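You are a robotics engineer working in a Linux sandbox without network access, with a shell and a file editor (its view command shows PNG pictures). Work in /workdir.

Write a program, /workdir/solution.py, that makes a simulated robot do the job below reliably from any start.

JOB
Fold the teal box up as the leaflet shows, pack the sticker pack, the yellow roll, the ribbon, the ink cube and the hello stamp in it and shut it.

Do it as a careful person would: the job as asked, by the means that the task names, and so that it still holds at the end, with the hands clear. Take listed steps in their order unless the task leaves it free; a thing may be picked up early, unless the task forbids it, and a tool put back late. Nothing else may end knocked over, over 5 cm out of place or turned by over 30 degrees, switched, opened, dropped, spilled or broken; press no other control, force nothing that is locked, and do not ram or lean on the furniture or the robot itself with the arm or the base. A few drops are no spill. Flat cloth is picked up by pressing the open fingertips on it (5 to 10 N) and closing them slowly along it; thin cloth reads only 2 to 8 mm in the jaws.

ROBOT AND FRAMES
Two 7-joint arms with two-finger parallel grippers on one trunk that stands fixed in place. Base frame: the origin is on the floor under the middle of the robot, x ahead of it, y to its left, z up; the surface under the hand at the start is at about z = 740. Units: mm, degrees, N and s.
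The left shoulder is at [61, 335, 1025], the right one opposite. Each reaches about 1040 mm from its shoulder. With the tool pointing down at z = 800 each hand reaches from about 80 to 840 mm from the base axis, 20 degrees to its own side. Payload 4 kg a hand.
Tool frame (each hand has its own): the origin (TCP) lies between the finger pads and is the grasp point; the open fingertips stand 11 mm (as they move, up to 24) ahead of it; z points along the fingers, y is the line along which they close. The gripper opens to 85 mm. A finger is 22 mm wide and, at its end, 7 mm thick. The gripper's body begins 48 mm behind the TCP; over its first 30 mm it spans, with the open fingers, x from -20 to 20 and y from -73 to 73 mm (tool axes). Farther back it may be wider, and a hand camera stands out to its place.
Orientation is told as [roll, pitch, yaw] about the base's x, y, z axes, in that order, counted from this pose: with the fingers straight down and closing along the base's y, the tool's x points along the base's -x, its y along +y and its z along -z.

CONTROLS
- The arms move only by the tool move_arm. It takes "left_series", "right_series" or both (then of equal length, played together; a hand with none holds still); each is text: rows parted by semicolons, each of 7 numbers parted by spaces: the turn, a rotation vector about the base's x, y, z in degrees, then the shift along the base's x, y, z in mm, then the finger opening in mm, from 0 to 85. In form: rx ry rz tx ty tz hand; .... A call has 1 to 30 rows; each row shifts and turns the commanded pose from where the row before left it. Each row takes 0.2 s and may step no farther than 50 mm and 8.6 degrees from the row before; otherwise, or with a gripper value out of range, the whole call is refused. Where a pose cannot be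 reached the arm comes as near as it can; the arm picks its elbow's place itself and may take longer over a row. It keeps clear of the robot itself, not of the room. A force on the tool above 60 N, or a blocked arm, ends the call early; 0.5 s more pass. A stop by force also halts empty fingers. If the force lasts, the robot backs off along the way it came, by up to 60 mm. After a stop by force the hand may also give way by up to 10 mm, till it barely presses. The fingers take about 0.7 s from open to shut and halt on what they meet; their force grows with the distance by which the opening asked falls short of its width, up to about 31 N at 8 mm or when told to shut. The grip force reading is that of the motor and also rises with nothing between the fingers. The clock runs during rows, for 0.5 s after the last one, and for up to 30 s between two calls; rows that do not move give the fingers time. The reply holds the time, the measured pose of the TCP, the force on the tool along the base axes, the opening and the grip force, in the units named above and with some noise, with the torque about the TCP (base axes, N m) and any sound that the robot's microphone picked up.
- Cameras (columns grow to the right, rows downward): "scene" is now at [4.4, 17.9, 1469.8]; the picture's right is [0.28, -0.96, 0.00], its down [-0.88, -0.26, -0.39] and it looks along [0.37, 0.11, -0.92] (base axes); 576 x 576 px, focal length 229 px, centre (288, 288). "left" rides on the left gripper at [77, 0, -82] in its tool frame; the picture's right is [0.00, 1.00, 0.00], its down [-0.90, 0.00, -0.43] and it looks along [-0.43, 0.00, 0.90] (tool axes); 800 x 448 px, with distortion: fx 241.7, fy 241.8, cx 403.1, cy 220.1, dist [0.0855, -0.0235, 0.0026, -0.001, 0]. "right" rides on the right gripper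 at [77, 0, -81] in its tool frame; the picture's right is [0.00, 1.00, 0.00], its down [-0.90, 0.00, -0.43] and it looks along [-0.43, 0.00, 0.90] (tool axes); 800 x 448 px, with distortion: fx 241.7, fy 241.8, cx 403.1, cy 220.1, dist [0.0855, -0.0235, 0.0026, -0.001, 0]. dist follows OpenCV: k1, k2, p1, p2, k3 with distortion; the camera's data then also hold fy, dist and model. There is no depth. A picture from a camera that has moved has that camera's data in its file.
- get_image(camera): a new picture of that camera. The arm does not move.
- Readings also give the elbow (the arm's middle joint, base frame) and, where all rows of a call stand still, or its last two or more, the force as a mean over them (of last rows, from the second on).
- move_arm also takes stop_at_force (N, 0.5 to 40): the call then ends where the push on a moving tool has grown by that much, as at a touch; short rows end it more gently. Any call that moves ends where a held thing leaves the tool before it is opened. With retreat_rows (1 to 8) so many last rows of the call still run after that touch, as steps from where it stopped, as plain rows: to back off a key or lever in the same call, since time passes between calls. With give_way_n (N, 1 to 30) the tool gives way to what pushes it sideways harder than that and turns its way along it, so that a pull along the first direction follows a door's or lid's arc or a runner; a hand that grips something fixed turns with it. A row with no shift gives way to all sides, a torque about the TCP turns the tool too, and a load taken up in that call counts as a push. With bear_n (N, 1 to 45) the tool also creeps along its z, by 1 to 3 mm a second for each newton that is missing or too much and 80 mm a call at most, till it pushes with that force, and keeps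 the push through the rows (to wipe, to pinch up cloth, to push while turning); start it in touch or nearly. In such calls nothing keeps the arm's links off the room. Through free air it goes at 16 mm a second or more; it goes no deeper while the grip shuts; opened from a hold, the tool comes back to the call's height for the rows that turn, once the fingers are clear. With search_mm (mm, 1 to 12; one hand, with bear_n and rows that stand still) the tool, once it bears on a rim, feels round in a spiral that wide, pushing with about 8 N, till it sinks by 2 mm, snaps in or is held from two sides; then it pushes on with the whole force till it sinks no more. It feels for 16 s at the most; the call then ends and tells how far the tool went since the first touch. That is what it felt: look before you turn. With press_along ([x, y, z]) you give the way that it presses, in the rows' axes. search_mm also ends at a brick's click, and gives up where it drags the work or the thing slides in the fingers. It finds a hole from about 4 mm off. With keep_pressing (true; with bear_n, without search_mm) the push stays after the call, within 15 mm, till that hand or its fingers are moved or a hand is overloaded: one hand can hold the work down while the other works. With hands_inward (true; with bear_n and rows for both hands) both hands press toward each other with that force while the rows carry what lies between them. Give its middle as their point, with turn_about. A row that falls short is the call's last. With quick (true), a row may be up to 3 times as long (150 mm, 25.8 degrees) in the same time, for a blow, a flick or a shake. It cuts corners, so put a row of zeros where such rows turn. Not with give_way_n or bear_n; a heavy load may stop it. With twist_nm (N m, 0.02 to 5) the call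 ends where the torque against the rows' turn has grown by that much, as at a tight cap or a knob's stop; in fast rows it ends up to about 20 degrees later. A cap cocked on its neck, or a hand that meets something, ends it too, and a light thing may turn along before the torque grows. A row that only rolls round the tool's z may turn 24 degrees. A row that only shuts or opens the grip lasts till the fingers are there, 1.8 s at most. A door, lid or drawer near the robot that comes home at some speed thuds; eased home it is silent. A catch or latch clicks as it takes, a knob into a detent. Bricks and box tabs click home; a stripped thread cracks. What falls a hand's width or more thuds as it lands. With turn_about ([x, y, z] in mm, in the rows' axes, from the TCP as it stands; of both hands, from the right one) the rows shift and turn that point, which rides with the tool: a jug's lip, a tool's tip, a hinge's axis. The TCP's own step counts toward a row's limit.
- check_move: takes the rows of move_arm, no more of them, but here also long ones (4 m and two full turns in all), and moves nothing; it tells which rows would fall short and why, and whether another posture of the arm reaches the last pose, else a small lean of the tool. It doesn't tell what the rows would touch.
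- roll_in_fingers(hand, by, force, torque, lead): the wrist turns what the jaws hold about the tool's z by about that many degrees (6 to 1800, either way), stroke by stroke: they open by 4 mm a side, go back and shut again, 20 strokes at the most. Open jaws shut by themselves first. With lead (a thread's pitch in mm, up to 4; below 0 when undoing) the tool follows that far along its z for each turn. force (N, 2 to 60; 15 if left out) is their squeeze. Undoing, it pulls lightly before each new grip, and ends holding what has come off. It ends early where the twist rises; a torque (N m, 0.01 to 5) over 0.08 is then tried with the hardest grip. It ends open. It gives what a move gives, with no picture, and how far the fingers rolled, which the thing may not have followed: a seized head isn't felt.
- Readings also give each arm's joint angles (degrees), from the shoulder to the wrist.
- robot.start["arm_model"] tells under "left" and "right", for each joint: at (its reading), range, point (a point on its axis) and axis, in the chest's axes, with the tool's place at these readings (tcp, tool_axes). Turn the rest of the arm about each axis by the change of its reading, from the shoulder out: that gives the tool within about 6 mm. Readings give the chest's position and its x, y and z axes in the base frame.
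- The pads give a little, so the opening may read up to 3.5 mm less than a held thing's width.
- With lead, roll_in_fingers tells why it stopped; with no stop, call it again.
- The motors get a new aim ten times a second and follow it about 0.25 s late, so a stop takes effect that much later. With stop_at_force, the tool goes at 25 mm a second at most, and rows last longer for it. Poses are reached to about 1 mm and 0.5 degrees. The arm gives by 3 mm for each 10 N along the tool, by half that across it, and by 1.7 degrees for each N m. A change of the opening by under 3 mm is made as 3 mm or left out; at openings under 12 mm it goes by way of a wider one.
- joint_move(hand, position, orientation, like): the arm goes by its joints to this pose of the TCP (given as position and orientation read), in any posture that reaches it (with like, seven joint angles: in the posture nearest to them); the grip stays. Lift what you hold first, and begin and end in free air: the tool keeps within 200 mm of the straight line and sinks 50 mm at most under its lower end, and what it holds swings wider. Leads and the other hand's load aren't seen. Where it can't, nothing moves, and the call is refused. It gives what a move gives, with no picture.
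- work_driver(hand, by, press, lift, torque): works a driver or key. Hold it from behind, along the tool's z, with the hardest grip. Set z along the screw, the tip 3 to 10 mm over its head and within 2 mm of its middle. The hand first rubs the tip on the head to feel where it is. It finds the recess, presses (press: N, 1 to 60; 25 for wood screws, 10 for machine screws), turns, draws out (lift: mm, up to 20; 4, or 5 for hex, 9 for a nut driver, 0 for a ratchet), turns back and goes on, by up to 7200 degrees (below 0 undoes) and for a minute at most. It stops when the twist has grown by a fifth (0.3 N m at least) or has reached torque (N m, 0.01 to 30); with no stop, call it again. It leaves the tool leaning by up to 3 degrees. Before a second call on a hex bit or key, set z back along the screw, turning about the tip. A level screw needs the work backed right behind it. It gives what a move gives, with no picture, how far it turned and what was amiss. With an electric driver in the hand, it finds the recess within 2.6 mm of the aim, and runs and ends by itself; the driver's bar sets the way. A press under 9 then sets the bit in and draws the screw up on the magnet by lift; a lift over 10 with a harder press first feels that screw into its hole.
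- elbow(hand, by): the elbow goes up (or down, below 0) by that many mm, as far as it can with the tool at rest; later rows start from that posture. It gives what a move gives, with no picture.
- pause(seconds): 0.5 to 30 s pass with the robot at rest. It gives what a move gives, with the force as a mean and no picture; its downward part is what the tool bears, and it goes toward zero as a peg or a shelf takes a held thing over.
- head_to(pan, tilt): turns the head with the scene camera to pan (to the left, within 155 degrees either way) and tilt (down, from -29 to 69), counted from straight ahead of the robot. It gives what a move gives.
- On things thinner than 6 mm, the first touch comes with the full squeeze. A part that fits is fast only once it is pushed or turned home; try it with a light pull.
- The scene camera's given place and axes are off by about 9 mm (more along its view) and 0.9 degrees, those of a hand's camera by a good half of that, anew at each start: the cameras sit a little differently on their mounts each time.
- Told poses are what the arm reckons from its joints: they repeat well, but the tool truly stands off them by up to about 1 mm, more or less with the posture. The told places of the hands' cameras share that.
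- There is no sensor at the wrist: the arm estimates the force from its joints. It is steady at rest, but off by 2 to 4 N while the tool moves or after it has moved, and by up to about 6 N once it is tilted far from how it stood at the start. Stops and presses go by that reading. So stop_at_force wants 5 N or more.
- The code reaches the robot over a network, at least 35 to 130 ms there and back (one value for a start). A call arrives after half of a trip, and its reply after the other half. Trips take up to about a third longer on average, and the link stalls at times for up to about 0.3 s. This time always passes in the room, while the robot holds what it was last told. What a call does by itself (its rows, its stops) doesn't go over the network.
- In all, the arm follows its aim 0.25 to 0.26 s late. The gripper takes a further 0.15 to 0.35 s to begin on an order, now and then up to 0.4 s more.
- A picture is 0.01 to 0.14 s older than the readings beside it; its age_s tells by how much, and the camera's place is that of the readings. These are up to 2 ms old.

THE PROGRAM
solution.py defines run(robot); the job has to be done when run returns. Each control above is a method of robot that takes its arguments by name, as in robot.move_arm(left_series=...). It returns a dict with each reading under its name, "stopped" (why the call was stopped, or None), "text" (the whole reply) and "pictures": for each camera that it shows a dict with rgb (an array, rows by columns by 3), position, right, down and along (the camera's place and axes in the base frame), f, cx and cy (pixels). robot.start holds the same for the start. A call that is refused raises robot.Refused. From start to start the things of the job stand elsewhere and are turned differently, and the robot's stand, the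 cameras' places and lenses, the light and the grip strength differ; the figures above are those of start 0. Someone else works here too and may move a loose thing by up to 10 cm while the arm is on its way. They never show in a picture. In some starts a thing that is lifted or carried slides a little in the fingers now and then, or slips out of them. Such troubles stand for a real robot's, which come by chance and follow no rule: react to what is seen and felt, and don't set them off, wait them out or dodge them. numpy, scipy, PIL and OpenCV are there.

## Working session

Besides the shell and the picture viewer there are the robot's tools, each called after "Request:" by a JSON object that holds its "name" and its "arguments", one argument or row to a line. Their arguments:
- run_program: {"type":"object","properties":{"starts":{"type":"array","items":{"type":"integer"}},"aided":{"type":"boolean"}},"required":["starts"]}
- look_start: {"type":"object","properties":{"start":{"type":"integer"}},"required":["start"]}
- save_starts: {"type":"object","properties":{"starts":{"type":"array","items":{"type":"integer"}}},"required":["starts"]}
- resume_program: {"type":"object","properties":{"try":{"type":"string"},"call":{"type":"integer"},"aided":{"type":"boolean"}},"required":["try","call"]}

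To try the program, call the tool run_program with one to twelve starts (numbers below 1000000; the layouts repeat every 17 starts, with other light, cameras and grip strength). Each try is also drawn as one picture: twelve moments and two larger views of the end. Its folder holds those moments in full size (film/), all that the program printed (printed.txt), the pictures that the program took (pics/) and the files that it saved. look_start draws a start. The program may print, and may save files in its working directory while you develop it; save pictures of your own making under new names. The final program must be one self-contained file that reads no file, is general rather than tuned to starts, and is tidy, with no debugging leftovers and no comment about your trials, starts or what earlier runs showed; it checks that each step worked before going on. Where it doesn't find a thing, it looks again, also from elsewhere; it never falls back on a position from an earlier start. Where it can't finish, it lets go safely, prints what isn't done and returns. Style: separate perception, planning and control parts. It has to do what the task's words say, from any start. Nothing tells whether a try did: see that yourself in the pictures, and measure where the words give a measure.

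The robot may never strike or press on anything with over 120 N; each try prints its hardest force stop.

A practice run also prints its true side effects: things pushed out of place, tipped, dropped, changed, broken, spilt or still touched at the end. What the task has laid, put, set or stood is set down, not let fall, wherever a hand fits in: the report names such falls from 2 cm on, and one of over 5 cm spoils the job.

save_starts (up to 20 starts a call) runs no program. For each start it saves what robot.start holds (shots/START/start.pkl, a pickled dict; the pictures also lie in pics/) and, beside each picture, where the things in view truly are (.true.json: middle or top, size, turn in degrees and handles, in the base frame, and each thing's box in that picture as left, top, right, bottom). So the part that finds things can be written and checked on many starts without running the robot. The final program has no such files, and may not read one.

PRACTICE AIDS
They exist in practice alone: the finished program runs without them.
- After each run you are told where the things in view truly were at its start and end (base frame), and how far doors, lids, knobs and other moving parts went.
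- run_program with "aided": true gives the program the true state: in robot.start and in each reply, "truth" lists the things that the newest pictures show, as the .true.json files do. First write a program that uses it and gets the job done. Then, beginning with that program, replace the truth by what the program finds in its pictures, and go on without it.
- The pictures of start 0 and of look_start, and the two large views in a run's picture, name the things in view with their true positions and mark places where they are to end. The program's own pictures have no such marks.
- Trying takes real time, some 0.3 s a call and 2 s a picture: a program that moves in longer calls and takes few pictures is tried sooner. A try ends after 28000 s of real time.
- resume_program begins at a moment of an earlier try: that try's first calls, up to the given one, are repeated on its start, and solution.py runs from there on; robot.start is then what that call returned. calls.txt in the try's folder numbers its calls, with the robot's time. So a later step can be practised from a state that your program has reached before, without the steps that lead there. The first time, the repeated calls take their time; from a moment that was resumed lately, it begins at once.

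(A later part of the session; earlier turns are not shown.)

Request:
{"name": "run_program", "arguments": {
  "starts": [14,0,4,10,6],
  "aided": true
}}

```text
start 14: the program ran to its end; ended at 424 s after 217 calls; force stops 0; side effects: none; picture: runs/043_start14/film.png
truly, at the start (base frame, mm): teal box middle [493.0, -213.0, 741.0], turned 179.0 degrees; sticker pack middle [442.0, 82.0, 748.0], turned -137.0 degrees; teal box inside top [493.0, -215.0, 743.0], turned 179.0 degrees; yellow roll middle [559.0, 100.0, 751.0], turned 87.0 degrees; ribbon middle [347.0, 65.0, 749.0], turned 105.0 degrees; ink cube middle [412.0, 184.0, 749.0], turned 37.0 degrees; hello stamp middle [506.0, 185.0, 750.0], turned -159.0 degrees; black thumb nut middle [550.0, 400.0, 867.0], turned -90.0 degrees; white drive gear middle [550.0, 400.0, 853.0], turned -90.0 degrees; orange collar middle [550.0, 400.0, 841.0], turned -90.0 degrees; new roller middle [500.0, 280.0, 754.0], turned -90.0 degrees; ball bearing middle [550.0, 400.0, 829.0], turned -90.0 degrees; brass sleeve middle [550.0, 400.0, 815.0], turned -90.0 degrees; green guide wheel middle [550.0, 400.0, 801.0], turned -90.0 degrees; worn roller middle [550.0, 400.0, 782.0], turned -90.0 degrees; teal box front wall middle [494.0, -109.0, 741.0], turned to -0.0 degrees (shut 90.0, open 0.0)
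truly, at the end (base frame, mm): teal box middle [450.0, -260.0, 792.0], turned 179.0 degrees; sticker pack middle [442.0, 82.0, 748.0], turned -137.0 degrees; teal box inside top [450.0, -262.0, 793.0], turned 179.0 degrees; yellow roll middle [559.0, 100.0, 751.0], turned 87.0 degrees; ribbon middle [347.0, 65.0, 749.0], turned 105.0 degrees; ink cube middle [412.0, 184.0, 749.0], turned 37.0 degrees; hello stamp middle [506.0, 185.0, 750.0], turned -159.0 degrees; teal box front wall middle [451.0, -210.0, 861.0], turned to 89.4 degrees (shut 90.0, open 0.0); teal box inner wall middle [450.0, -216.0, 858.0], turned to 97.4 degrees (shut 90.0, open 0.0); teal box wall top middle [450.0, -227.0, 877.0], turned to 81.6 degrees (shut 90.0, open 0.0); teal box left front ear middle [509.0, -214.0, 860.0], turned to 89.6 degrees (shut 90.0, open 0.0); teal box lid middle [446.0, -445.0, 741.0], turned to -0.0 degrees (shut 90.0, open 0.0); teal box right back ear middle [387.0, -335.0, 761.0], turned to 88.4 degrees (shut 90.0, open 0.0); teal box left back ear middle [510.0, -337.0, 761.0], turned to 87.1 degrees (shut 90.0, open 0.0); teal box right side middle [362.0, -272.0, 810.0], turned to 88.7 degrees (shut 90.0, open 0.0); teal box back wall middle [448.0, -346.0, 741.0], turned to 38.7 degrees (shut 90.0, open 0.0)
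truly, parts that move: teal box front wall turns from 90 (shut) to 0 (open) degrees: -0 at the start, -0.1 to 90.6 on the way, 89.4 at the end; teal box lid turns from 90 (shut) to 0 (open) degrees: 0 at the start, -0.3 to 1.3 on the way, -0 at the end; teal box back wall turns from 90 (shut) to 0 (open) degrees: -0 at the start, -0.1 to 91.1 on the way, 38.7 at the end; teal box inner wall turns from 90 (shut) to 0 (open) degrees: 0 at the start, 0 to 110.1 on the way, 97.4 at the end; teal box wall top turns from 90 (shut) to 0 (open) degrees: -0 at the start, -0 to 97.8 on the way, 81.6 at the end; teal box right lid wing turns from 90 (shut) to 0 (open) degrees: 0 at the start, 0 to 0.3 on the way, 0.3 at the end; teal box left lid wing turns from 90 (shut) to 0 (open) degrees: 0 at the start, 0 to 0.2 on the way, 0.2 at the end; teal box right back ear turns from 90 (shut) to 0 (open) degrees: 0 at the start, -65.2 to 158 on the way, 88.4 at the end
folding the near wing: stopped in row 4 (left hand): the arm was blocked (hand on something outside); the commanded pose is now the measured one
folding the near wing: stopped in row 4 (left hand): the arm was blocked (hand on something outside); the commanded pose is now the measured one
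folding the near wing: stopped in row 4 (left hand): the arm was blocked (hand on something outside); the commanded pose is now the measured one
folding the near wing: stopped in row 3 (left hand): the arm was blocked (hand on something outside); the commanded pose is now the measured one
Stopped at the wings and the flap folding the near wing did not work

start 0: the program ran to its end; ended at 379 s after 187 calls; force stops 0; side effects: none; picture: runs/043_start0/film.png
truly, at the start (base frame, mm): teal box middle [409.0, -109.0, 741.0], turned 165.0 degrees; sticker pack middle [490.0, 136.0, 748.0], turned -57.0 degrees; teal box inside top [408.0, -110.0, 743.0], turned 165.0 degrees; yellow roll middle [479.0, 245.0, 751.0], turned 138.0 degrees; ribbon middle [314.0, 105.0, 749.0], turned -25.0 degrees; ink cube middle [368.0, 170.0, 749.0], turned 170.0 degrees; hello stamp middle [319.0, 334.0, 750.0], turned 14.0 degrees; black thumb nut middle [500.0, 500.0, 867.0], turned -90.0 degrees; white drive gear middle [500.0, 500.0, 853.0], turned -90.0 degrees; ball bearing middle [500.0, 500.0, 829.0], turned -90.0 degrees; brass sleeve middle [500.0, 500.0, 815.0], turned -90.0 degrees; green guide wheel middle [500.0, 500.0, 801.0], turned -90.0 degrees; worn roller middle [500.0, 500.0, 782.0], turned -90.0 degrees; new roller middle [450.0, 380.0, 754.0], turned -90.0 degrees; teal box leaflet middle [699.0, -93.0, 873.0], turned -94.0 degrees; teal box left side middle [514.0, -137.0, 741.0], turned to 0.0 degrees (shut 90.0, open 0.0)
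truly, at the end (base frame, mm): teal box middle [414.0, -242.0, 741.0], turned 179.0 degrees; sticker pack middle [490.0, 136.0, 748.0], turned -57.0 degrees; teal box inside top [414.0, -243.0, 743.0], turned 179.0 degrees; yellow roll middle [479.0, 245.0, 751.0], turned 138.0 degrees; ribbon middle [314.0, 105.0, 749.0], turned -25.0 degrees; ink cube middle [368.0, 170.0, 749.0], turned 170.0 degrees; hello stamp middle [319.0, 334.0, 750.0], turned 14.0 degrees; teal box inner wall middle [415.0, -153.0, 793.0], turned to 73.9 degrees (shut 90.0, open 0.0); teal box wall top middle [416.0, -132.0, 781.0], turned to 30.6 degrees (shut 90.0, open 0.0); teal box front wall middle [415.0, -146.0, 760.0], turned to 52.7 degrees (shut 90.0, open 0.0); teal box right front ear middle [355.0, -160.0, 767.0], turned to 85.0 degrees (shut 90.0, open 0.0); teal box right back ear middle [349.0, -320.0, 767.0], turned to 87.3 degrees (shut 90.0, open 0.0); teal box left front ear middle [475.0, -162.0, 766.0], turned to 84.8 degrees (shut 90.0, open 0.0); teal box left back ear middle [476.0, -321.0, 766.0], turned to 89.7 degrees (shut 90.0, open 0.0); teal box back wall middle [412.0, -346.0, 742.0], turned to 0.2 degrees (shut 90.0, open 0.0); teal box right side middle [325.0, -240.0, 764.0], turned to 83.7 degrees (shut 90.0, open 0.0)
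truly, parts that move: teal box left side turns from 90 (shut) to 0 (open) degrees: 0 at the start, 0 to 153.8 on the way, 84.9 at the end; teal box inner wall turns from 90 (shut) to 0 (open) degrees: 0 at the start, 0 to 126.3 on the way, 73.9 at the end; teal box wall top turns from 90 (shut) to 0 (open) degrees: -0 at the start, -0 to 57.6 on the way, 30.6 at the end; teal box lid turns from 90 (shut) to 0 (open) degrees: 0 at the start, -0.5 to 0 on the way, -0.3 at the end; teal box front wall turns from 90 (shut) to 0 (open) degrees: -0 at the start, -0.2 to 91.5 on the way, 52.7 at the end; teal box back wall turns from 90 (shut) to 0 (open) degrees: -0 at the start, -0 to 0.5 on the way, 0.2 at the end; teal box left lid wing turns from 90 (shut) to 0 (open) degrees: 0 at the start, 0 to 0 on the way, 0 at the end; teal box left front ear turns from 90 (shut) to 0 (open) degrees: -0 at the start, -54.4 to 150.8 on the way, 84.8 at the end
Stopped at the front wall locking the front wall did not work

start 4: the program ran to its end; ended at 393 s after 192 calls; force stops 0; side effects: none; picture: runs/043_start4/film.png
truly, at the start (base frame, mm): teal box middle [334.0, -246.0, 741.0], turned 174.0 degrees; sticker pack middle [455.0, 145.0, 748.0], turned -26.0 degrees; teal box inside top [334.0, -247.0, 743.0], turned 174.0 degrees; yellow roll middle [429.0, -4.0, 751.0], turned -74.0 degrees; ribbon middle [294.0, 213.0, 749.0], turned 107.0 degrees; ink cube middle [487.0, 256.0, 749.0], turned -124.0 degrees; hello stamp middle [365.0, 143.0, 750.0], turned -179.0 degrees; black thumb nut middle [450.0, 400.0, 867.0], turned -90.0 degrees; white drive gear middle [450.0, 400.0, 853.0], turned -90.0 degrees; ball bearing middle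 [450.0, 400.0, 829.0], turned -90.0 degrees; brass sleeve middle [450.0, 400.0, 815.0], turned -90.0 degrees; green guide wheel middle [450.0, 400.0, 801.0], turned -90.0 degrees; new roller middle [400.0, 280.0, 754.0], turned -90.0 degrees; worn roller middle [450.0, 400.0, 782.0], turned -90.0 degrees; teal box left front ear middle [453.0, -150.0, 741.0], turned to -0.0 degrees (shut 90.0, open 0.0); teal box leaflet middle [659.0, -166.0, 873.0], turned -84.0 degrees
truly, at the end (base frame, mm): teal box middle [382.0, -258.0, 741.0], turned 180.0 degrees; sticker pack middle [455.0, 145.0, 748.0], turned -26.0 degrees; teal box inside top [382.0, -260.0, 743.0], turned 180.0 degrees; yellow roll middle [429.0, -4.0, 751.0], turned -74.0 degrees; ribbon middle [294.0, 213.0, 749.0], turned 107.0 degrees; ink cube middle [487.0, 256.0, 749.0], turned -124.0 degrees; hello stamp middle [365.0, 143.0, 750.0], turned -179.0 degrees; teal box inner wall middle [383.0, -145.0, 782.0], turned to 1.9 degrees (shut 90.0, open 0.0); teal box left front ear middle [445.0, -178.0, 769.0], turned to 84.9 degrees (shut 90.0, open 0.0); teal box right front ear middle [319.0, -177.0, 769.0], turned to 85.2 degrees (shut 90.0, open 0.0); teal box right back ear middle [315.0, -337.0, 769.0], turned to 87.7 degrees (shut 90.0, open 0.0); teal box left back ear middle [447.0, -337.0, 768.0], turned to 90.0 degrees (shut 90.0, open 0.0); teal box wall top middle [383.0, -135.0, 758.0], turned to 94.3 degrees (shut 90.0, open 0.0); teal box front wall middle [382.0, -155.0, 748.0], turned to 17.4 degrees (shut 90.0, open 0.0); teal box back wall middle [381.0, -362.0, 742.0], turned to 0.0 degrees (shut 90.0, open 0.0); teal box right side middle [291.0, -257.0, 764.0], turned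 to 78.6 degrees (shut 90.0, open 0.0)
truly, parts that move: teal box left front ear turns from 90 (shut) to 0 (open) degrees: -0 at the start, -55.3 to 150.6 on the way, 84.9 at the end; teal box lid turns from 90 (shut) to 0 (open) degrees: 0 at the start, -0.3 to 0 on the way, -0.3 at the end; teal box back wall turns from 90 (shut) to 0 (open) degrees: -0 at the start, -0.1 to 0.4 on the way, 0 at the end; teal box inner wall turns from 90 (shut) to 0 (open) degrees: 0 at the start, -10.5 to 25.3 on the way, 1.9 at the end; teal box wall top turns from 90 (shut) to 0 (open) degrees: -0 at the start, -0 to 157.6 on the way, 94.3 at the end; teal box left lid wing turns from 90 (shut) to 0 (open) degrees: 0 at the start, 0 to 0 on the way, 0 at the end; teal box front wall turns from 90 (shut) to 0 (open) degrees: -0 at the start, -0.2 to 60.1 on the way, 17.4 at the end; teal box right lid wing turns from 90 (shut) to 0 (open) degrees: 0 at the start, 0 to 0 on the way, 0 at the end
Stopped at the front wall locking the front wall did not work

start 10: the program ran to its end; ended at 227 s after 112 calls; force stops 0; side effects: none; picture: runs/043_start10/film.png
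truly, at the start (base frame, mm): teal box middle [504.0, -100.0, 741.0], turned 147.0 degrees; sticker pack middle [374.0, 97.0, 748.0], turned -100.0 degrees; teal box inside top [503.0, -101.0, 743.0], turned 147.0 degrees; yellow roll middle [621.0, 199.0, 751.0], turned 55.0 degrees; ribbon middle [515.0, 188.0, 749.0], turned -36.0 degrees; ink cube middle [587.0, 317.0, 749.0], turned -132.0 degrees; hello stamp middle [439.0, 265.0, 750.0], turned 104.0 degrees; black thumb nut middle [550.0, 450.0, 867.0], turned -90.0 degrees; white drive gear middle [550.0, 450.0, 853.0], turned -90.0 degrees; orange collar middle [550.0, 450.0, 841.0], turned -90.0 degrees; ball bearing middle [550.0, 450.0, 829.0], turned -90.0 degrees; brass sleeve middle [550.0, 450.0, 815.0], turned -90.0 degrees; green guide wheel middle [550.0, 450.0, 801.0], turned -90.0 degrees; worn roller middle [550.0, 450.0, 782.0], turned -90.0 degrees; new roller middle [500.0, 330.0, 754.0], turned -90.0 degrees; scrap tray middle [420.0, 575.0, 752.0], turned -90.0 degrees
truly, at the end (base frame, mm): teal box middle [446.0, -238.0, 742.0], turned 180.0 degrees; sticker pack middle [374.0, 97.0, 748.0], turned -100.0 degrees; teal box inside top [446.0, -240.0, 743.0], turned 180.0 degrees; yellow roll middle [621.0, 199.0, 751.0], turned 55.0 degrees; ribbon middle [515.0, 188.0, 749.0], turned -36.0 degrees; ink cube middle [587.0, 317.0, 749.0], turned -132.0 degrees; hello stamp middle [439.0, 265.0, 750.0], turned 104.0 degrees; teal box left back ear middle [516.0, -313.0, 771.0], turned to 96.8 degrees (shut 90.0, open 0.0); teal box front wall middle [447.0, -134.0, 742.0], turned to 0.2 degrees (shut 90.0, open 0.0); teal box back wall middle [446.0, -342.0, 742.0], turned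 to -0.0 degrees (shut 90.0, open 0.0); teal box right side middle [361.0, -238.0, 764.0], turned to 92.3 degrees (shut 90.0, open 0.0); teal box wall top middle [447.0, -108.0, 742.0], turned to -0.0 degrees (shut 90.0, open 0.0); teal box left side middle [540.0, -238.0, 763.0], turned to 71.6 degrees (shut 90.0, open 0.0); teal box right front ear middle [343.0, -137.0, 765.0], turned to -38.9 degrees (shut 90.0, open 0.0); teal box left front ear middle [547.0, -132.0, 761.0], turned to -13.6 degrees (shut 90.0, open 0.0); teal box left lid wing middle [545.0, -445.0, 742.0], turned to 0.1 degrees (shut 90.0, open 0.0)
truly, parts that move: teal box lid turns from 90 (shut) to 0 (open) degrees: 0 at the start, -0.3 to 0 on the way, 0 at the end; teal box wall top turns from 90 (shut) to 0 (open) degrees: -0 at the start, -0 to -0 on the way, -0 at the end; teal box front wall turns from 90 (shut) to 0 (open) degrees: -0 at the start, -0 to 0.2 on the way, 0.2 at the end; teal box inner wall turns from 90 (shut) to 0 (open) degrees: 0 at the start, 0 to 0 on the way, -0 at the end; teal box right front ear turns from 90 (shut) to 0 (open) degrees: -0 at the start, -74.8 to -0 on the way, -38.9 at the end; teal box back wall turns from 90 (shut) to 0 (open) degrees: -0 at the start, -0 to 0.3 on the way, -0 at the end; teal box right lid wing turns from 90 (shut) to 0 (open) degrees: 0 at the start, 0 to 0 on the way, 0 at the end; teal box left lid wing turns from 90 (shut) to 0 (open) degrees: 0 at the start, 0 to 0.1 on the way, 0.1 at the end
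Stopped at the ears folding the far back ear did not work

start 6: the program ran to its end; ended at 446 s after 211 calls; force stops 0; side effects: none; picture: runs/043_start6/film.png
truly, at the start (base frame, mm): teal box middle [420.0, -298.0, 741.0], turned 169.0 degrees; sticker pack middle [594.0, -22.0, 748.0], turned -63.0 degrees; teal box inside top [420.0, -300.0, 743.0], turned 169.0 degrees; yellow roll middle [438.0, 22.0, 751.0], turned -90.0 degrees; ribbon middle [494.0, -78.0, 749.0], turned -168.0 degrees; ink cube middle [692.0, 46.0, 749.0], turned 15.0 degrees; hello stamp middle [509.0, 117.0, 750.0], turned 163.0 degrees; new roller middle [500.0, 180.0, 754.0], turned -90.0 degrees; black thumb nut middle [550.0, 300.0, 867.0], turned -90.0 degrees; white drive gear middle [550.0, 300.0, 853.0], turned -90.0 degrees; orange collar middle [550.0, 300.0, 841.0], turned -90.0 degrees; ball bearing middle [550.0, 300.0, 829.0], turned -90.0 degrees; teal box left side middle [527.0, -319.0, 741.0], turned to 0.0 degrees (shut 90.0, open 0.0); brass sleeve middle [550.0, 300.0, 815.0], turned -90.0 degrees; teal box left front ear middle [547.0, -214.0, 741.0], turned to -0.0 degrees (shut 90.0, open 0.0); green guide wheel middle [550.0, 300.0, 801.0], turned -90.0 degrees
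truly, at the end (base frame, mm): teal box middle [453.0, -304.0, 741.0], turned 180.0 degrees; sticker pack middle [594.0, -22.0, 748.0], turned -63.0 degrees; teal box inside top [453.0, -305.0, 743.0], turned 180.0 degrees; yellow roll middle [438.0, 22.0, 751.0], turned -90.0 degrees; ribbon middle [494.0, -78.0, 749.0], turned -168.0 degrees; hello stamp middle [509.0, 117.0, 750.0], turned 163.0 degrees; teal box inner wall middle [453.0, -205.0, 792.0], turned to 21.4 degrees (shut 90.0, open 0.0); teal box wall top middle [453.0, -188.0, 773.0], turned to 73.5 degrees (shut 90.0, open 0.0); teal box front wall middle [453.0, -204.0, 756.0], turned to 38.4 degrees (shut 90.0, open 0.0); teal box right front ear middle [395.0, -224.0, 764.0], turned to 86.8 degrees (shut 90.0, open 0.0); teal box left front ear middle [510.0, -225.0, 763.0], turned to 88.2 degrees (shut 90.0, open 0.0); teal box right back ear middle [392.0, -381.0, 764.0], turned to 92.6 degrees (shut 90.0, open 0.0); teal box left back ear middle [513.0, -379.0, 763.0], turned to 96.4 degrees (shut 90.0, open 0.0); teal box back wall middle [453.0, -408.0, 742.0], turned to 0.0 degrees (shut 90.0, open 0.0); teal box right side middle [367.0, -304.0, 764.0], turned to 90.5 degrees (shut 90.0, open 0.0); teal box left side middle [539.0, -304.0, 764.0], turned to 91.8 degrees (shut 90.0, open 0.0)
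truly, parts that move: teal box left side turns from 90 (shut) to 0 (open) degrees: 0 at the start, 0 to 159.4 on the way, 91.8 at the end; teal box left front ear turns from 90 (shut) to 0 (open) degrees: -0 at the start, -73.9 to 155.6 on the way, 88.2 at the end; teal box lid turns from 90 (shut) to 0 (open) degrees: 0 at the start, -0.3 to 0.1 on the way, -0.2 at the end; teal box back wall turns from 90 (shut) to 0 (open) degrees: -0 at the start, -0.2 to 0.4 on the way, 0 at the end; teal box inner wall turns from 90 (shut) to 0 (open) degrees: 0 at the start, -14.2 to 123.9 on the way, 21.4 at the end; teal box wall top turns from 90 (shut) to 0 (open) degrees: -0 at the start, -0 to 126.7 on the way, 73.5 at the end; teal box front wall turns from 90 (shut) to 0 (open) degrees: -0 at the start, -0.1 to 91.3 on the way, 38.4 at the end; teal box right lid wing turns from 90 (shut) to 0 (open) degrees: 0 at the start, 0 to 0.1 on the way, 0.1 at the end
Stopped at the front wall locking the front wall did not work
```

```bash
cd /workdir; cat > lg.sh <<'EOF'
#!/bin/bash
# lg.sh run [all] [from] [to]
f=$(ls -d /workdir/runs/$1*/ | tail -1)log.txt
if [ "$2" = all ]; then awk -v a=${3:-0} -v b=${4:-9999} '$1>=a && $1<=b' $f | grep -v get_image | sed 's/\. / /g; s/\.\]/]/g; s/  */ /g; s/\[ /[/g; s/-0\([] ]\)/0\1/g'; else grep -v '^[0-9]* t[0-9]*   \.' $f | awk -v a=${3:-0} -v b=${4:-9999} '$1>=a && $1<=b' | sed 's/  */ /g; s/\[ /[/g'; fi | cut -c1-${W:-260}
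EOF
chmod +x lg.sh; ./lg.sh 043_start14; grep -c . runs/043_start14/calls.txt; tail -1 runs/043_start14/log.txt | cut -c1-60
```

```text
0 t0 ===== 0 finding the blank
11 t16 T scene ribbon [-146.4 275.5 0.8] e[3.5 -1.6 0. ] cube [-82.5 393.7 -51.7] e[4.1 -3.2 0.5] roll [62.5 311.6 0.8] e[0.9 -3.3 0. ] pack [-52.2 292.9 42.8] e[3. -2.4 -1. ] stamp [10.9 396.1 20.3] e[3.5 -3.1 -1.5]
11 t16 ===== 1 the sides
14 t24 M 0.87 0.86 all 0.89 [492.9 -213.8 -0.8] err [-0.1 -0.8 0.2]
20 t33 M 0.84 all 0.84 [493.3 -213.9 -0.8] err [0.3 -0.9 0.2]
32 t62 M 0.61 0.76 all 0.72 [494.5 -214.2 -1.4] err [-0.5 -1.2 -0.4] ns 76/86 nfe 0/-30 nbe 0/-30
42 t80 M 0.88 0.96 all 0.95 [451.9 -241.1 -0.4] err [-0.1 -1.1 -0.4] ns 85/86 nfe -29/-30 nbe -31/-30
45 t85 M 0.87 0.90 all 0.91 [451.9 -240.7 -0.4] err [-0.1 -0.7 -0.4] ns 86/86 nfe -31/-30 nbe -29/-30
53 t96 M 0.91 all 0.91 [452.5 -241.7 -0.5] err [-0.5 -0.7 -0.5] ns 86/86 nfe -31/-30 nbe -32/-30
65 t124 M 0.83 0.52 all 0.69 [451. -241.7 -1.3] err [-0. 0.3 -0.3] fs 83/84 ns 86/86 ffe 0/-19 fbe 0/-19 nfe -31/-30 nbe -29/-30
65 t124 ===== 2 the ears
72 t139 M 0.83 0.85 all 0.88 [451.2 -242.6 -1.2] err [0.2 -0.6 -0.2] fs 83/76 ns 86/86 ffe -28/-19 fbe 93/88 nfe -31/-30 nbe -30/-30
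79 t156 M 0.62 0.89 all 0.76 [450.9 -242.6 -1.4] err [-0.1 -0.6 -0.4] fs 78/76 ns 85/81 ffe -28/-19 fbe 90/88 nfe -31/-30 nbe 92/89
84 t166 M 0.67 0.86 all 0.81 [448. -235.6 -0.9] err [0. 0.4 0.1] fs 76/76 ns 81/81 ffe -28/-19 fbe 89/88 nfe -31/-30 nbe 90/89
90 t174 M 0.76 all 0.76 [448.9 -235.3 -1.1] err [0.9 0.7 -0.1] fs 77/76 ns 81/81 ffe -27/-19 fbe 91/88 nfe -31/-30 nbe 90/89
95 t184 M 0.95 0.72 all 0.89 [448.3 -235.9 -1.1] err [0.3 0.1 -0.1] fs 78/77 ns 82/81 ffe 83/84 fbe 90/88 nfe -31/-30 nbe 90/89
102 t201 M 0.93 0.65 all 0.88 [448.1 -236. -1. ] err [0.1 0. 0. ] fs 78/77 ns 81/81 ffe 85/84 fbe 89/88 nfe 84/86 nbe 90/89
102 t201 ===== 3 the front wall
116 t238 M 0.96 0.66 all 0.89 [448.2 -237. -1.1] err [0.2 -1. -0.1] fs 84/84 ns 87/86 ffe 84/84 fbe 90/88 nfe 84/86 nbe 91/89 front 37/36 rim 51/47 inner 13/9
135 t276 M 0.96 1.31 all 1.14 [448.4 -236.5 -1.1] err [-0.6 0.5 -0.1] fs 89/89 ns 90/89 ffe 83/90 fbe 88/88 nfe 83/90 nbe 89/89 front 90/89 rim 80/82 inner 97/97
135 t276 ===== 4 the back wall
140 t288 M 0.86 0.81 all 0.87 [445.9 -235.7 -1.1] err [-0.1 0.3 -0.1] fs 89/89 ns 90/89 ffe 83/90 fbe 89/88 nfe 83/90 nbe 91/89 front 87/89 rim 80/82 inner 97/97
146 t296 M 0.89 all 0.89 [445.9 -235.4 -1.1] err [-0.1 0.6 -0.1] fs 89/89 ns 90/89 ffe 83/90 fbe 89/88 nfe 83/90 nbe 91/89 front 88/89 rim 80/82 inner 97/97
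153 t313 M 0.90 0.36 all 0.86 [446.1 -236.2 -1. ] err [-0.3 -0.9 -0. ] fs 90/89 ns 90/89 ffe 83/90 fbe 90/87 nfe 83/90 nbe 91/88 front 87/89 rim 80/82 inner 97/97 back 40/39
153 t313 ===== 5 the wings and the flap
159 t328 M 0.78 0.92 all 0.89 [445.6 -237. -1. ] err [-0.7 -0.1 0. ] fs 87/89 ns 90/89 ffe 83/90 fbe 87/87 nfe 83/90 nbe 88/88 front 87/89 rim 80/82 inner 97/97 back 38/39
166 t340 !! folding the near wing: stopped in row 4 (left hand): the arm was blocked (hand on something outside); the commanded pose is now the measured one
171 t347 M 0.70 0.87 all 0.83 [447.2 -237.9 -1.2] err [-0.2 -1.1 -0.2] fs 89/89 ns 89/89 ffe 83/90 fbe 88/87 nfe 83/90 nbe 91/88 front 89/89 rim 81/82 inner 97/97 back 39/39 nw -0/0
174 t353 M 0.76 0.98 all 0.90 [446.5 -238.7 -1. ] err [-0.8 -0.3 0. ] fs 87/89 ns 90/89 ffe 83/90 fbe 87/87 nfe 83/90 nbe 88/88 front 89/89 rim 81/82 inner 97/97 back 37/39 nw -0/0
181 t364 !! folding the near wing: stopped in row 4 (left hand): the arm was blocked (hand on something outside); the commanded pose is now the measured one
186 t371 M 0.70 0.87 all 0.83 [448.4 -239.8 -1.2] err [-0. -0.8 -0.2] fs 89/89 ns 89/89 ffe 83/90 fbe 88/87 nfe 83/90 nbe 90/88 front 89/89 rim 81/82 inner 97/97 back 39/39 nw 0/0
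189 t377 M 0.82 0.97 all 0.93 [448.4 -240.1 -1.2] err [0. 0. -0.2] fs 88/89 ns 90/89 ffe 83/90 fbe 87/87 nfe 83/90 nbe 88/88 front 89/89 rim 81/82 inner 97/97 back 38/39 nw 0/0
196 t389 !! folding the near wing: stopped in row 4 (left hand): the arm was blocked (hand on something outside); the commanded pose is now the measured one
201 t397 M 0.70 0.86 all 0.82 [449.1 -241.2 -1.2] err [-0.3 -1. -0.2] fs 89/89 ns 89/89 ffe 83/90 fbe 89/87 nfe 83/90 nbe 90/88 front 88/89 rim 82/82 inner 97/97 back 39/39 nw 0/0
204 t403 M 0.79 0.95 all 0.90 [448.9 -241.8 -1.1] err [-0.5 -0.5 -0.1] fs 88/89 ns 90/89 ffe 83/90 fbe 87/87 nfe 83/90 nbe 88/88 front 88/89 rim 82/82 inner 97/97 back 37/39 nw 0/0
211 t415 !! folding the near wing: stopped in row 3 (left hand): the arm was blocked (hand on something outside); the commanded pose is now the measured one
216 t421 M 0.70 0.87 all 0.83 [449.8 -242.7 -1.2] err [-0.6 -0.4 -0.2] fs 89/89 ns 89/89 ffe 83/90 fbe 89/87 nfe 83/90 nbe 91/88 front 88/89 rim 82/82 inner 97/97 back 39/39 nw 0/0
216 t421 !! Stopped at the wings and the flap folding the near wing did not work
217
217 t424   . release 1430 l [ -1. 150. 198.] F[-0.  0.  1.] 
```

```bash
cd /workdir; ./lg.sh 043_start10; ./lg.sh 043_start0 m 0 999 | tail -22
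```

```text
0 t0 ===== 0 finding the blank
10 t12 T scene ribbon [-147.4 246.7 32.9] e[-1.5 -0.2 0. ] cube [-156.5 395. -6.1] e[-0.5 0.3 3. ] roll [-64.6 312.7 32.9] e[-2.1 -0.8 0. ] pack [-215.5 96.1 113.9] e[0.5 1.4 1. ] stamp [-252.3 271.9 -46.6] e[0.2 1. -3.5]
10 t12 ===== 1 the sides
13 t20 M 0.78 0.61 all 0.73 [502.2 -100.9 -33.2] err [-1.8 -0.9 -0.2]
20 t29 M 0.90 all 0.90 [505.1 -99.2 -33. ] err [1.1 0.8 0. ]
32 t57 M 0.49 0.72 all 0.66 [503.4 -99.2 -33.2] err [0.4 0.8 0.8] fs 120/83 ffe 0/-14 fbe 0/-14
42 t77 M 0.59 0.30 all 0.45 [452. -241.2 0.2] err [-1. 0.8 0.2] fs 123/83 ffe -28/-14 fbe -28/-14
45 t82 M 0.67 0.42 all 0.55 [451.6 -241.1 0.3] err [-1.4 0.9 0.3] fs 124/83 ffe -27/-14 fbe -29/-14
51 t90 M 0.72 all 0.72 [451.7 -241.4 0.2] err [-1.3 0.6 0.2] fs 125/83 ffe -27/-14 fbe -29/-14
63 t118 M 0.33 0.28 all 0.31 [453.4 -242. 0. ] err [0.4 -0. 0. ] fs 125/83 ns 75/85 ffe -27/-14 fbe -29/-14 nfe 0/-30 nbe 0/-30
71 t138 M 0.58 0.29 all 0.46 [453.8 -241.8 -0.2] err [0.8 0.2 0.8] fs 124/83 ns 92/93 ffe -26/-14 fbe -29/-14 nfe 0/-39 nbe 0/-39
71 t138 ===== 2 the ears
76 t147 M 0.56 0.56 all 0.57 [451.4 -242.3 -0.3] err [0.4 -0.3 0.7] fs 124/83 ns 91/93 ffe -26/-14 fbe -29/-14 nfe -28/-39 nbe -29/-39
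84 t158 M 0.55 all 0.55 [451.8 -242. -0.3] err [0.8 -0. 0.7] fs 124/83 ns 92/93 ffe -26/-14 fbe -30/-14 nfe -28/-39 nbe -29/-39
89 t170 M 0.64 0.54 all 0.61 [450.7 -241.7 -0.1] err [-0.3 1.3 0.9] fs 123/73 ns 93/93 ffe -27/-14 fbe 0/88 nfe -28/-39 nbe -30/-39
96 t185 M 0.64 0.57 all 0.62 [450.8 -241.9 -0.1] err [-0.2 1.1 0.9] fs 122/72 ns 93/92 ffe -27/-14 fbe 0/92 nfe -28/-39 nbe -31/-39
103 t202 M 0.64 0.57 all 0.62 [450.8 -242. -0.1] err [-0.2 1. 0.9] fs 121/72 ns 93/92 ffe -27/-14 fbe 0/95 nfe -28/-39 nbe -33/-39
110 t218 M 0.76 0.63 all 0.72 [450.7 -242.3 -0. ] err [-0.3 0.7 1. ] fs 120/72 ns 92/92 ffe -27/-14 fbe 0/97 nfe -28/-39 nbe -40/-39
110 t218 !! Stopped at the ears folding the far back ear did not work
20 t29 M 0.85 all 0.85 [408.1 -109.3 -15.5] err [-0.9 -0.3 -0.5]
32 t56 M 0.77 0.53 all 0.65 [407.2 -108.4 -16.1] err [0.2 0.6 -0.1] fs 84/84 ffe 0/-26 fbe 0/-26
42 t76 M 0.86 0.84 all 0.87 [411.7 -246.5 -0.2] err [-0.3 -0.5 -0.2] fs 85/84 ffe -25/-26 fbe -28/-26
45 t80 M 0.92 0.85 all 0.90 [411.9 -246.2 -0.2] err [-0.1 -0.2 -0.2] fs 85/84 ffe -24/-26 fbe -26/-26
50 t86 M 0.89 all 0.89 [412.1 -246.3 -0.2] err [0.1 -0.3 -0.2] fs 85/84 ffe -27/-26 fbe -26/-26
62 t115 M 0.48 0.82 all 0.66 [414.6 -247.2 -1. ] err [-0.4 -1.2 -0. ] fs 84/84 ns 85/83 ffe -25/-26 fbe -28/-26 nfe 0/-19 nbe 0/-19
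62 t115 ===== 2 the ears
67 t124 M 0.83 0.62 all 0.76 [414.5 -246.5 -1. ] err [-0.5 -0.5 -0. ] fs 84/84 ns 84/83 ffe -24/-25 fbe -27/-26 nfe -25/-19 nbe -25/-19
75 t135 M 0.68 all 0.68 [414.9 -246.9 -1.2] err [-0.1 0.1 -0.2] fs 84/84 ns 84/83 ffe -24/-25 fbe -26/-26 nfe -21/-19 nbe -22/-19
80 t146 M 0.87 0.87 all 0.90 [414.9 -247.3 -1.1] err [-0.1 -0.3 -0.1] fs 80/79 ns 84/83 ffe -24/-25 fbe 92/90 nfe -20/-19 nbe -19/-19
87 t162 M 0.74 0.77 all 0.79 [414.7 -247.3 -1.3] err [-0.3 0.7 -0.3] fs 81/79 ns 83/76 ffe -24/-25 fbe 92/90 nfe -19/-19 nbe 92/88
92 t172 M 0.65 0.88 all 0.81 [413.6 -242.3 -0.9] err [-0.4 0.7 0.1] fs 80/79 ns 77/76 ffe -27/-25 fbe 91/90 nfe -20/-19 nbe 88/88
99 t181 M 0.90 all 0.90 [414.8 -242.1 -1.1] err [0.8 0.9 -0.1] fs 80/79 ns 77/76 ffe -26/-25 fbe 91/90 nfe -20/-19 nbe 88/88
104 t192 M 0.85 0.81 all 0.86 [413.7 -242.5 -1. ] err [-0.3 0.5 -0. ] fs 79/78 ns 78/76 ffe 83/85 fbe 92/90 nfe -20/-19 nbe 88/88
111 t209 M 0.70 0.65 all 0.71 [414.3 -243.1 -0.8] err [0.3 -1.1 0.2] fs 79/78 ns 80/78 ffe 80/85 fbe 93/90 nfe 83/85 nbe 90/88
111 t209 ===== 3 the front wall
124 t244 M 0.98 0.75 all 0.94 [413.6 -243.2 -1. ] err [-0.4 -0.2 -0. ] fs 85/85 ns 85/84 ffe 83/85 fbe 93/90 nfe 83/126 nbe 89/88 front 36/40 rim 43/8 inner 16/48
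142 t280 M 0.84 0.80 all 0.87 [412.6 -239.7 -0.7] err [-1.4 0.3 0.3] fs 85/85 ns 86/84 ffe 83/85 fbe 91/90 nfe 83/88 nbe 87/87 front 50/52 rim 50/29 inner 56/74
156 t313 M 0.89 1.29 all 1.06 [413.1 -240.5 -0.8] err [-0.9 0.5 0.2] fs 85/85 ns 85/84 ffe 84/89 fbe 91/90 nfe 83/85 nbe 87/87 front 51/52 rim 50/29 inner 56/74
171 t343 M 0.92 1.29 all 1.09 [413.3 -240.3 -0.9] err [-0.7 -0.3 0.1] fs 85/85 ns 85/84 ffe 84/90 fbe 91/90 nfe 83/85 nbe 87/87 front 51/53 rim 50/30 inner 56/74
185 t371 M 0.89 1.23 all 1.05 [413.8 -241.8 -1.2] err [-1.2 0.2 -0.2] fs 85/85 ns 85/84 ffe 84/90 fbe 91/90 nfe 83/85 nbe 87/87 front 51/53 rim 50/31 inner 57/74
185 t371 !! Stopped at the front wall locking the front wall did not work
```

```bash
cd /workdir; for s in 4 6; do ./lg.sh 043_start$s | sed -n '/3 the front/,$p' | sed 's/fs .*nbe [^ ]* //'; done; ./lg.sh 043_start0 all 111 142| sed 's/fs .*nbe [^ ]* //'; ./lg.sh 043_start14 all 102 135| sed 's/fs .*nbe [^ ]* //'
```

```text
111 t217 ===== 3 the front wall
125 t256 M 1.40 1.28 all 1.44 [382.1 -256.7 -0.1] err [0.1 0.3 -0.1] front 29/29 rim 41/49 inner 14/11
139 t285 M 1.53 1.20 all 1.53 [382.3 -257.9 -0.2] err [0.3 1.1 -0.2] front 40/3 rim 40/82 inner 57/2
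156 t318 M 1.07 1.00 all 1.12 [382.7 -257.4 -0.3] err [0.7 0.6 -0.3] front 37/18 rim 52/94 inner 57/2
173 t352 M 0.94 1.13 all 1.05 [382.7 -256.9 -0.2] err [-0.3 1.1 -0.2] front 37/18 rim 52/94 inner 58/2
190 t385 M 0.94 1.02 all 1.02 [382.7 -256.7 -0.2] err [-0.3 1.3 -0.2] front 37/18 rim 52/94 inner 58/2
190 t385 !! Stopped at the front wall locking the front wall did not work
135 t278 ===== 3 the front wall
148 t315 M 1.42 1.25 all 1.48 [453.4 -301.2 0. ] err [-0.6 1.8 0. ] front 29/33 rim 51/8 inner 13/53
162 t344 M 1.10 1.32 all 1.21 [452.5 -300.6 0.3] err [-1.5 0.4 0.3] front 45/48 rim 51/31 inner 35/54
176 t373 M 0.88 1.08 all 0.96 [451.7 -299. 0.5] err [-1.3 -0. 0.5] front 47/49 rim 39/18 inner 55/72
193 t407 M 0.99 0.04 all 0.81 [452.1 -300.2 0.2] err [-0.9 0.8 0.2] front 48/49 rim 52/44 inner 58/72
209 t439 M 1.04 0.00 all 0.96 [452.8 -304.3 0.3] err [-2.2 0.7 0.3] front 42/38 rim 52/74 inner 58/21
209 t439 !! Stopped at the front wall locking the front wall did not work
111 t209 M 0.70 0.65 all 0.71 [414.3 -243.1 -0.8] err [0.3 -1.1 0.2] fs 79/78 ns 80/78 ffe 80/85 fbe 93/90 nfe 83/85 nbe 90/88
111 t209 ===== 3 the front wall
112 t214 travel 1381 l [-57 115 125] F[1 0 -1] w0.0 r [0 -58 24] F[-1 0 34] w0.0 
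113 t220 travel 1382 l [1 153 125] F[0 0 0] w60.5 r [0 -58 24] F[-1 0 34] w0.0 
114 t221 crack 1457 l [0 153 49] F[-1 0 -1] w60.5 r [0 -58 24] F[-1 0 34] w0.0 
115 t222 crack 1458 l [0 153 34] F[0 1 -2] w60.5 r [0 -58 24] F[-1 0 34] w0.0 
116 t224 crack 1460 l [1 148 21] F[-1 6 5] w61.9 r [0 -58 24] F[-1 0 34] w0.0 
117 t226 crack 1461 l [2 146 20] F[-3 19 7] w64.4 r [0 -58 24] F[-3 -11 34] w0.0 
118 t229 crack 1467 l [2 137 47] F[-3 20 10] w64.4 r [0 -58 24] F[-4 -12 34] w0.0 
119 t232 crack 1468 l [0 149 37] F[0 -1 -2] w60.5 r [0 -58 24] F[-1 0 34] w0.0 
120 t236 act 1541 l [1 113 76] F[-1 5 0] w61.3 r [0 -58 24] F[-1 -1 34] w0.0 
121 t241 act 1542 l [1 33 70] F[-1 1 4] w62.4 r [0 -58 24] F[-1 0 34] w0.0 
122 t244 act 1543 l [0 121 125] F[-1 0 0] w60.5 r [0 -58 24] F[-1 0 34] w0.0 
124 t244 M 0.98 0.75 all 0.94 [413.6 -243.2 -1 ] err [-0.4 -0.2 0 ] front 36/40 rim 43/8 inner 16/48
125 t251 travel 1382 l [0 173 125] F[-1 -1 1] w48.4 r [1 -58 24] F[-1 0 34] w0.0 
126 t253 act 1553 l [0 173 66] F[0 1 0] w48.4 r [1 -58 24] F[0 0 34] w0.0 
127 t257 act 1554 l [0 69 56] F[0 0 2] w44.8 r [1 -58 24] F[-1 0 34] w0.0 
128 t259 act 1556 l [0 63 51] F[0 1 2] w42.0 r [1 -58 24] F[0 0 34] w0.0 
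129 t261 act 1556 l [0 66 43] F[0 0 4] w37.5 r [1 -58 24] F[-1 0 34] w0.0 
130 t262 act 1556 l [0 67 37] F[0 -1 -2] w35.6 r [1 -59 25] F[-2 1 3] w0.0 stopped in row 4 (left hand): the held thing left the tool; the commanded pose is now the measured one 
131 t263 act 1556 l [0 67 36] F[0 -3 1] w34.7 r [1 -59 24] F[0 -1 39] w0.0 
132 t264 act 1556 l [0 68 34] F[0 -5 2] w32.8 r [1 -59 24] F[0 -1 40] w0.0 
133 t267 act 1558 l [0 71 30] F[4 -12 -2] w28.8 r [1 -58 24] F[-1 1 40] w0.0 
134 t269 act 1558 l [-1 76 29] F[1 -7 -2] w20.4 r [0 -56 24] F[-1 3 40] w0.0 
135 t271 act 1558 l [-1 82 29] F[1 -6 -2] w9.5 r [0 -56 24] F[-1 3 40] w0.0 
136 t274 act 1560 l [-2 82 30] F[0 -2 1] w22.4 r [0 -56 24] F[-1 3 40] w0.0 
137 t275 act 1561 l [0 83 85] F[0 1 0] w22.1 r [0 -56 24] F[0 3 39] w0.0 
138 t276 act 1564 l [0 70 85] F[0 2 0] w0.0 r [0 -56 24] F[-1 3 40] w0.0 
139 t278 act 1565 l [0 67 71] F[-1 -1 12] w0.0 r [0 -56 24] F[0 3 39] w0.0 
140 t280 act 1566 l [0 71 126] F[-2 -1 -2] w0.0 r [0 -56 24] F[-1 3 40] w0.0 
142 t280 M 0.84 0.80 all 0.87 [412.6 -239.7 -0.7] err [-1.4 0.3 0.3] front 50/52 rim 50/29 inner 56/74
102 t201 M 0.93 0.65 all 0.88 [448.1 -236 -1 ] err [0.1 0 0 ] fs 78/77 ns 81/81 ffe 85/84 fbe 89/88 nfe 84/86 nbe 90/89
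102 t201 ===== 3 the front wall
103 t205 travel 1381 l [-56 115 126] F[0 0 0] w0.0 r [1 -59 23] F[-1 -2 34] w0.0 
104 t211 travel 1382 l [1 155 125] F[0 1 0] w60.4 r [1 -59 23] F[-1 -3 34] w0.0 
105 t212 crack 1457 l [1 155 50] F[0 0 0] w60.4 r [1 -59 23] F[-1 -3 34] w0.0 
106 t214 crack 1458 l [1 155 34] F[-1 0 2] w60.4 r [1 -59 23] F[-1 -2 34] w0.0 
107 t216 crack 1460 l [1 147 22] F[0 7 6] w62.0 r [1 -59 23] F[-1 -3 34] w0.0 
108 t218 crack 1461 l [1 145 21] F[-2 18 8] w63.6 r [1 -59 23] F[-4 -15 35] w0.0 
109 t219 crack 1465 l [1 145 20] F[-3 20 8] w64.0 r [1 -59 23] F[-4 -15 35] w0.0 
110 t222 crack 1467 l [2 138 45] F[-4 22 9] w64.4 r [1 -59 24] F[-3 -15 35] w0.0 
111 t225 crack 1468 l [0 149 38] F[0 0 1] w60.4 r [1 -59 23] F[-1 -3 34] w0.0 
112 t230 act 1541 l [1 112 76] F[-1 4 0] w61.2 r [1 -59 23] F[-1 -3 34] w0.0 
113 t234 act 1542 l [1 33 70] F[-1 2 6] w61.6 r [1 -59 23] F[-1 -3 34] w0.0 
114 t238 act 1543 l [-1 122 125] F[-1 1 0] w60.4 r [1 -59 23] F[-1 -3 34] w0.0 
116 t238 M 0.96 0.66 all 0.89 [448.2 -237 -1.1] err [0.2 -1 -0.1] front 37/36 rim 51/47 inner 13/9
117 t245 travel 1382 l [0 172 126] F[0 0 0] w48.4 r [1 -58 23] F[-1 -4 34] w0.0 
118 t247 act 1553 l [0 173 67] F[-1 0 1] w48.4 r [1 -58 23] F[-1 -3 34] w0.0 
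119 t251 act 1554 l [0 69 56] F[0 1 4] w45.6 r [1 -58 23] F[-1 -3 34] w0.0 
120 t252 act 1556 l [0 64 51] F[-2 5 7] w40.0 r [1 -58 23] F[-1 -3 34] w0.0 
121 t254 act 1556 l [0 66 45] F[-1 5 8] w36.0 r [1 -58 23] F[-1 -3 34] w0.0 
122 t256 act 1556 l [0 69 36] F[-1 3 4] w29.6 r [1 -58 23] F[-1 -3 34] w0.0 
123 t258 act 1556 l [-1 70 30] F[0 2 1] w26.4 r [1 -59 24] F[-1 -3 3] w0.0 stopped in row 3 (left hand): the held thing left the tool; the commanded pose is now the measured one 
124 t259 act 1556 l [-1 71 31] F[-1 4 0] w23.2 r [1 -59 23] F[-2 -7 40] w0.0 
125 t261 act 1558 l [-1 73 34] F[-1 1 0] w20.8 r [1 -60 25] F[-3 -3 5] w0.0 stopped in row 2 (left hand): the held thing left the tool; the commanded pose is now the measured one 
126 t262 act 1558 l [0 73 34] F[0 -1 1] w20.4 r [1 -60 23] F[-2 -6 41] w0.0 
127 t264 act 1558 l [0 77 35] F[-2 -1 4] w11.6 r [1 -59 23] F[-2 -6 40] w0.0 
128 t266 act 1558 l [0 78 35] F[1 -6 4] w9.2 r [1 -59 23] F[-2 -6 41] w0.0 
129 t269 act 1560 l [-1 78 35] F[0 -1 1] w22.0 r [1 -59 23] F[-2 -5 41] w0.0 
130 t270 act 1561 l [0 82 85] F[0 1 0] w22.0 r [1 -59 23] F[-2 -5 40] w0.0 
131 t272 act 1564 l [0 69 84] F[-1 1 2] w0.0 r [1 -59 23] F[-2 -5 41] w0.0 
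132 t274 act 1565 l [1 68 67] F[-1 0 7] w0.0 r [1 -59 23] F[-2 -5 40] w0.0 heard: click, click 
133 t276 act 1566 l [0 71 125] F[0 1 0] w0.0 r [1 -59 23] F[-2 -5 40] w0.0 
135 t276 M 0.96 1.31 all 1.14 [448.4 -236.5 -1.1] err [-0.6 0.5 -0.1] front 90/89 rim 80/82 inner 97/97
135 t276 ===== 4 the back wall
```

```bash
cd /workdir; ./lg.sh 043_start4 all 111 139| sed 's/fs .*nbe [^ ]* //; s/r \[.*w0.0//'; ./lg.sh 043_start14 all 159 166| sed 's/fs .*nbe [^ ]* //'
```

```text
111 t217 M 0.83 1.14 all 0.99 [381.7 -255.9 -0.1] err [0.7 1.1 -0.1] fs 79/78 ns 79/80 ffe 83/85 fbe 90/90 nfe 84/85 nbe 88/88
111 t217 ===== 3 the front wall
112 t222 travel 1381 l [-56 114 125] F[2 0 0] w0.0  
113 t228 travel 1382 l [1 153 126] F[1 0 1] w60.0  
114 t229 crack 1457 l [1 154 50] F[1 0 1] w60.0  
115 t231 crack 1458 l [1 154 34] F[2 0 1] w60.0  
116 t233 crack 1460 l [1 147 22] F[1 6 5] w61.2  
117 t235 crack 1461 l [1 145 21] F[-1 17 7] w63.1  
118 t236 crack 1465 l [1 144 20] F[-3 21 9] w63.5  
119 t240 crack 1467 l [1 136 46] F[-2 19 10] w63.8  
120 t242 crack 1468 l [0 149 38] F[1 -1 1] w60.4  
121 t247 act 1541 l [1 113 76] F[1 5 2] w60.8  
122 t252 act 1542 l [1 32 73] F[-1 3 10] w61.6  
123 t256 act 1543 l [0 121 125] F[2 -1 1] w60.4  
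125 t256 M 1.40 1.28 all 1.44 [382.1 -256.7 -0.1] err [0.1 0.3 -0.1] front 29/29 rim 41/49 inner 14/11
126 t263 travel 1382 l [0 173 125] F[1 -1 1] w48.3  
127 t265 act 1553 l [0 172 68] F[1 0 1] w48.3  
128 t270 act 1554 l [0 75 66] F[-5 14 23] w47.9  
129 t271 act 1556 l [0 70 62] F[-5 18 28] w44.8  
130 t272 act 1556 l [0 71 62] F[-7 19 38] w40.7  
131 t274 act 1556 l [0 74 63] F[-7 20 46] w35.3  
132 t275 act 1556 l [0 77 62] F[-7 20 50] w29.3  
133 t277 act 1558 l [1 79 63] F[-9 20 48] w27.7  
134 t279 act 1558 l [1 80 62] F[-8 17 47] w27.7  
135 t281 act 1558 l [1 94 37] F[-2 18 12] w22.0  
136 t283 act 1560 l [1 94 37] F[1 1 1] w50.9  
137 t285 act 1561 l [0 83 125] F[1 -1 0] w50.5  
139 t285 M 1.53 1.20 all 1.53 [382.3 -257.9 -0.2] err [0.3 1.1 -0.2] front 40/3 rim 40/82 inner 57/2
159 t328 M 0.78 0.92 all 0.89 [445.6 -237 -1 ] err [-0.7 -0.1 0 ] front 87/89 rim 80/82 inner 97/97 back 38/39
160 t330 get_set 1442 l [-3 -159 50] F[-2 1 0] w0.0 r [-99 -218 105] F[-1 -1 -3] w60.0 
161 t332 get_set 1443 l [-3 -159 32] F[-1 0 1] w0.0 r [-99 -218 105] F[-1 -1 -3] w60.0 
162 t334 press 1262 l [-3 -160 25] F[-2 3 7] w0.0 r [-99 -218 105] F[-1 -1 -3] w60.0 
163 t335 press 1268 l [-2 -161 25] F[-5 8 16] w0.0 r [-99 -218 105] F[-1 -1 -3] w60.0 
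164 t337 press 1268 l [-2 -161 24] F[-6 6 22] w0.0 r [-99 -218 105] F[-1 -1 -3] w60.0 
165 t338 press 1268 l [-2 -161 24] F[-4 3 28] w0.0 r [-99 -218 105] F[-1 -1 -3] w60.0 
166 t340 press 1268 l [-2 -160 25] F[-2 1 3] w0.0 r [-99 -218 105] F[-1 -2 -4] w60.0 stopped in row 4 (left hand): the arm was blocked (hand on something outside); the commanded pose is now the measured one 
166 t340 !! folding the near wing: stopped in row 4 (left hand): the arm was blocked (hand on something outside); the commanded pose is now the measured one
```

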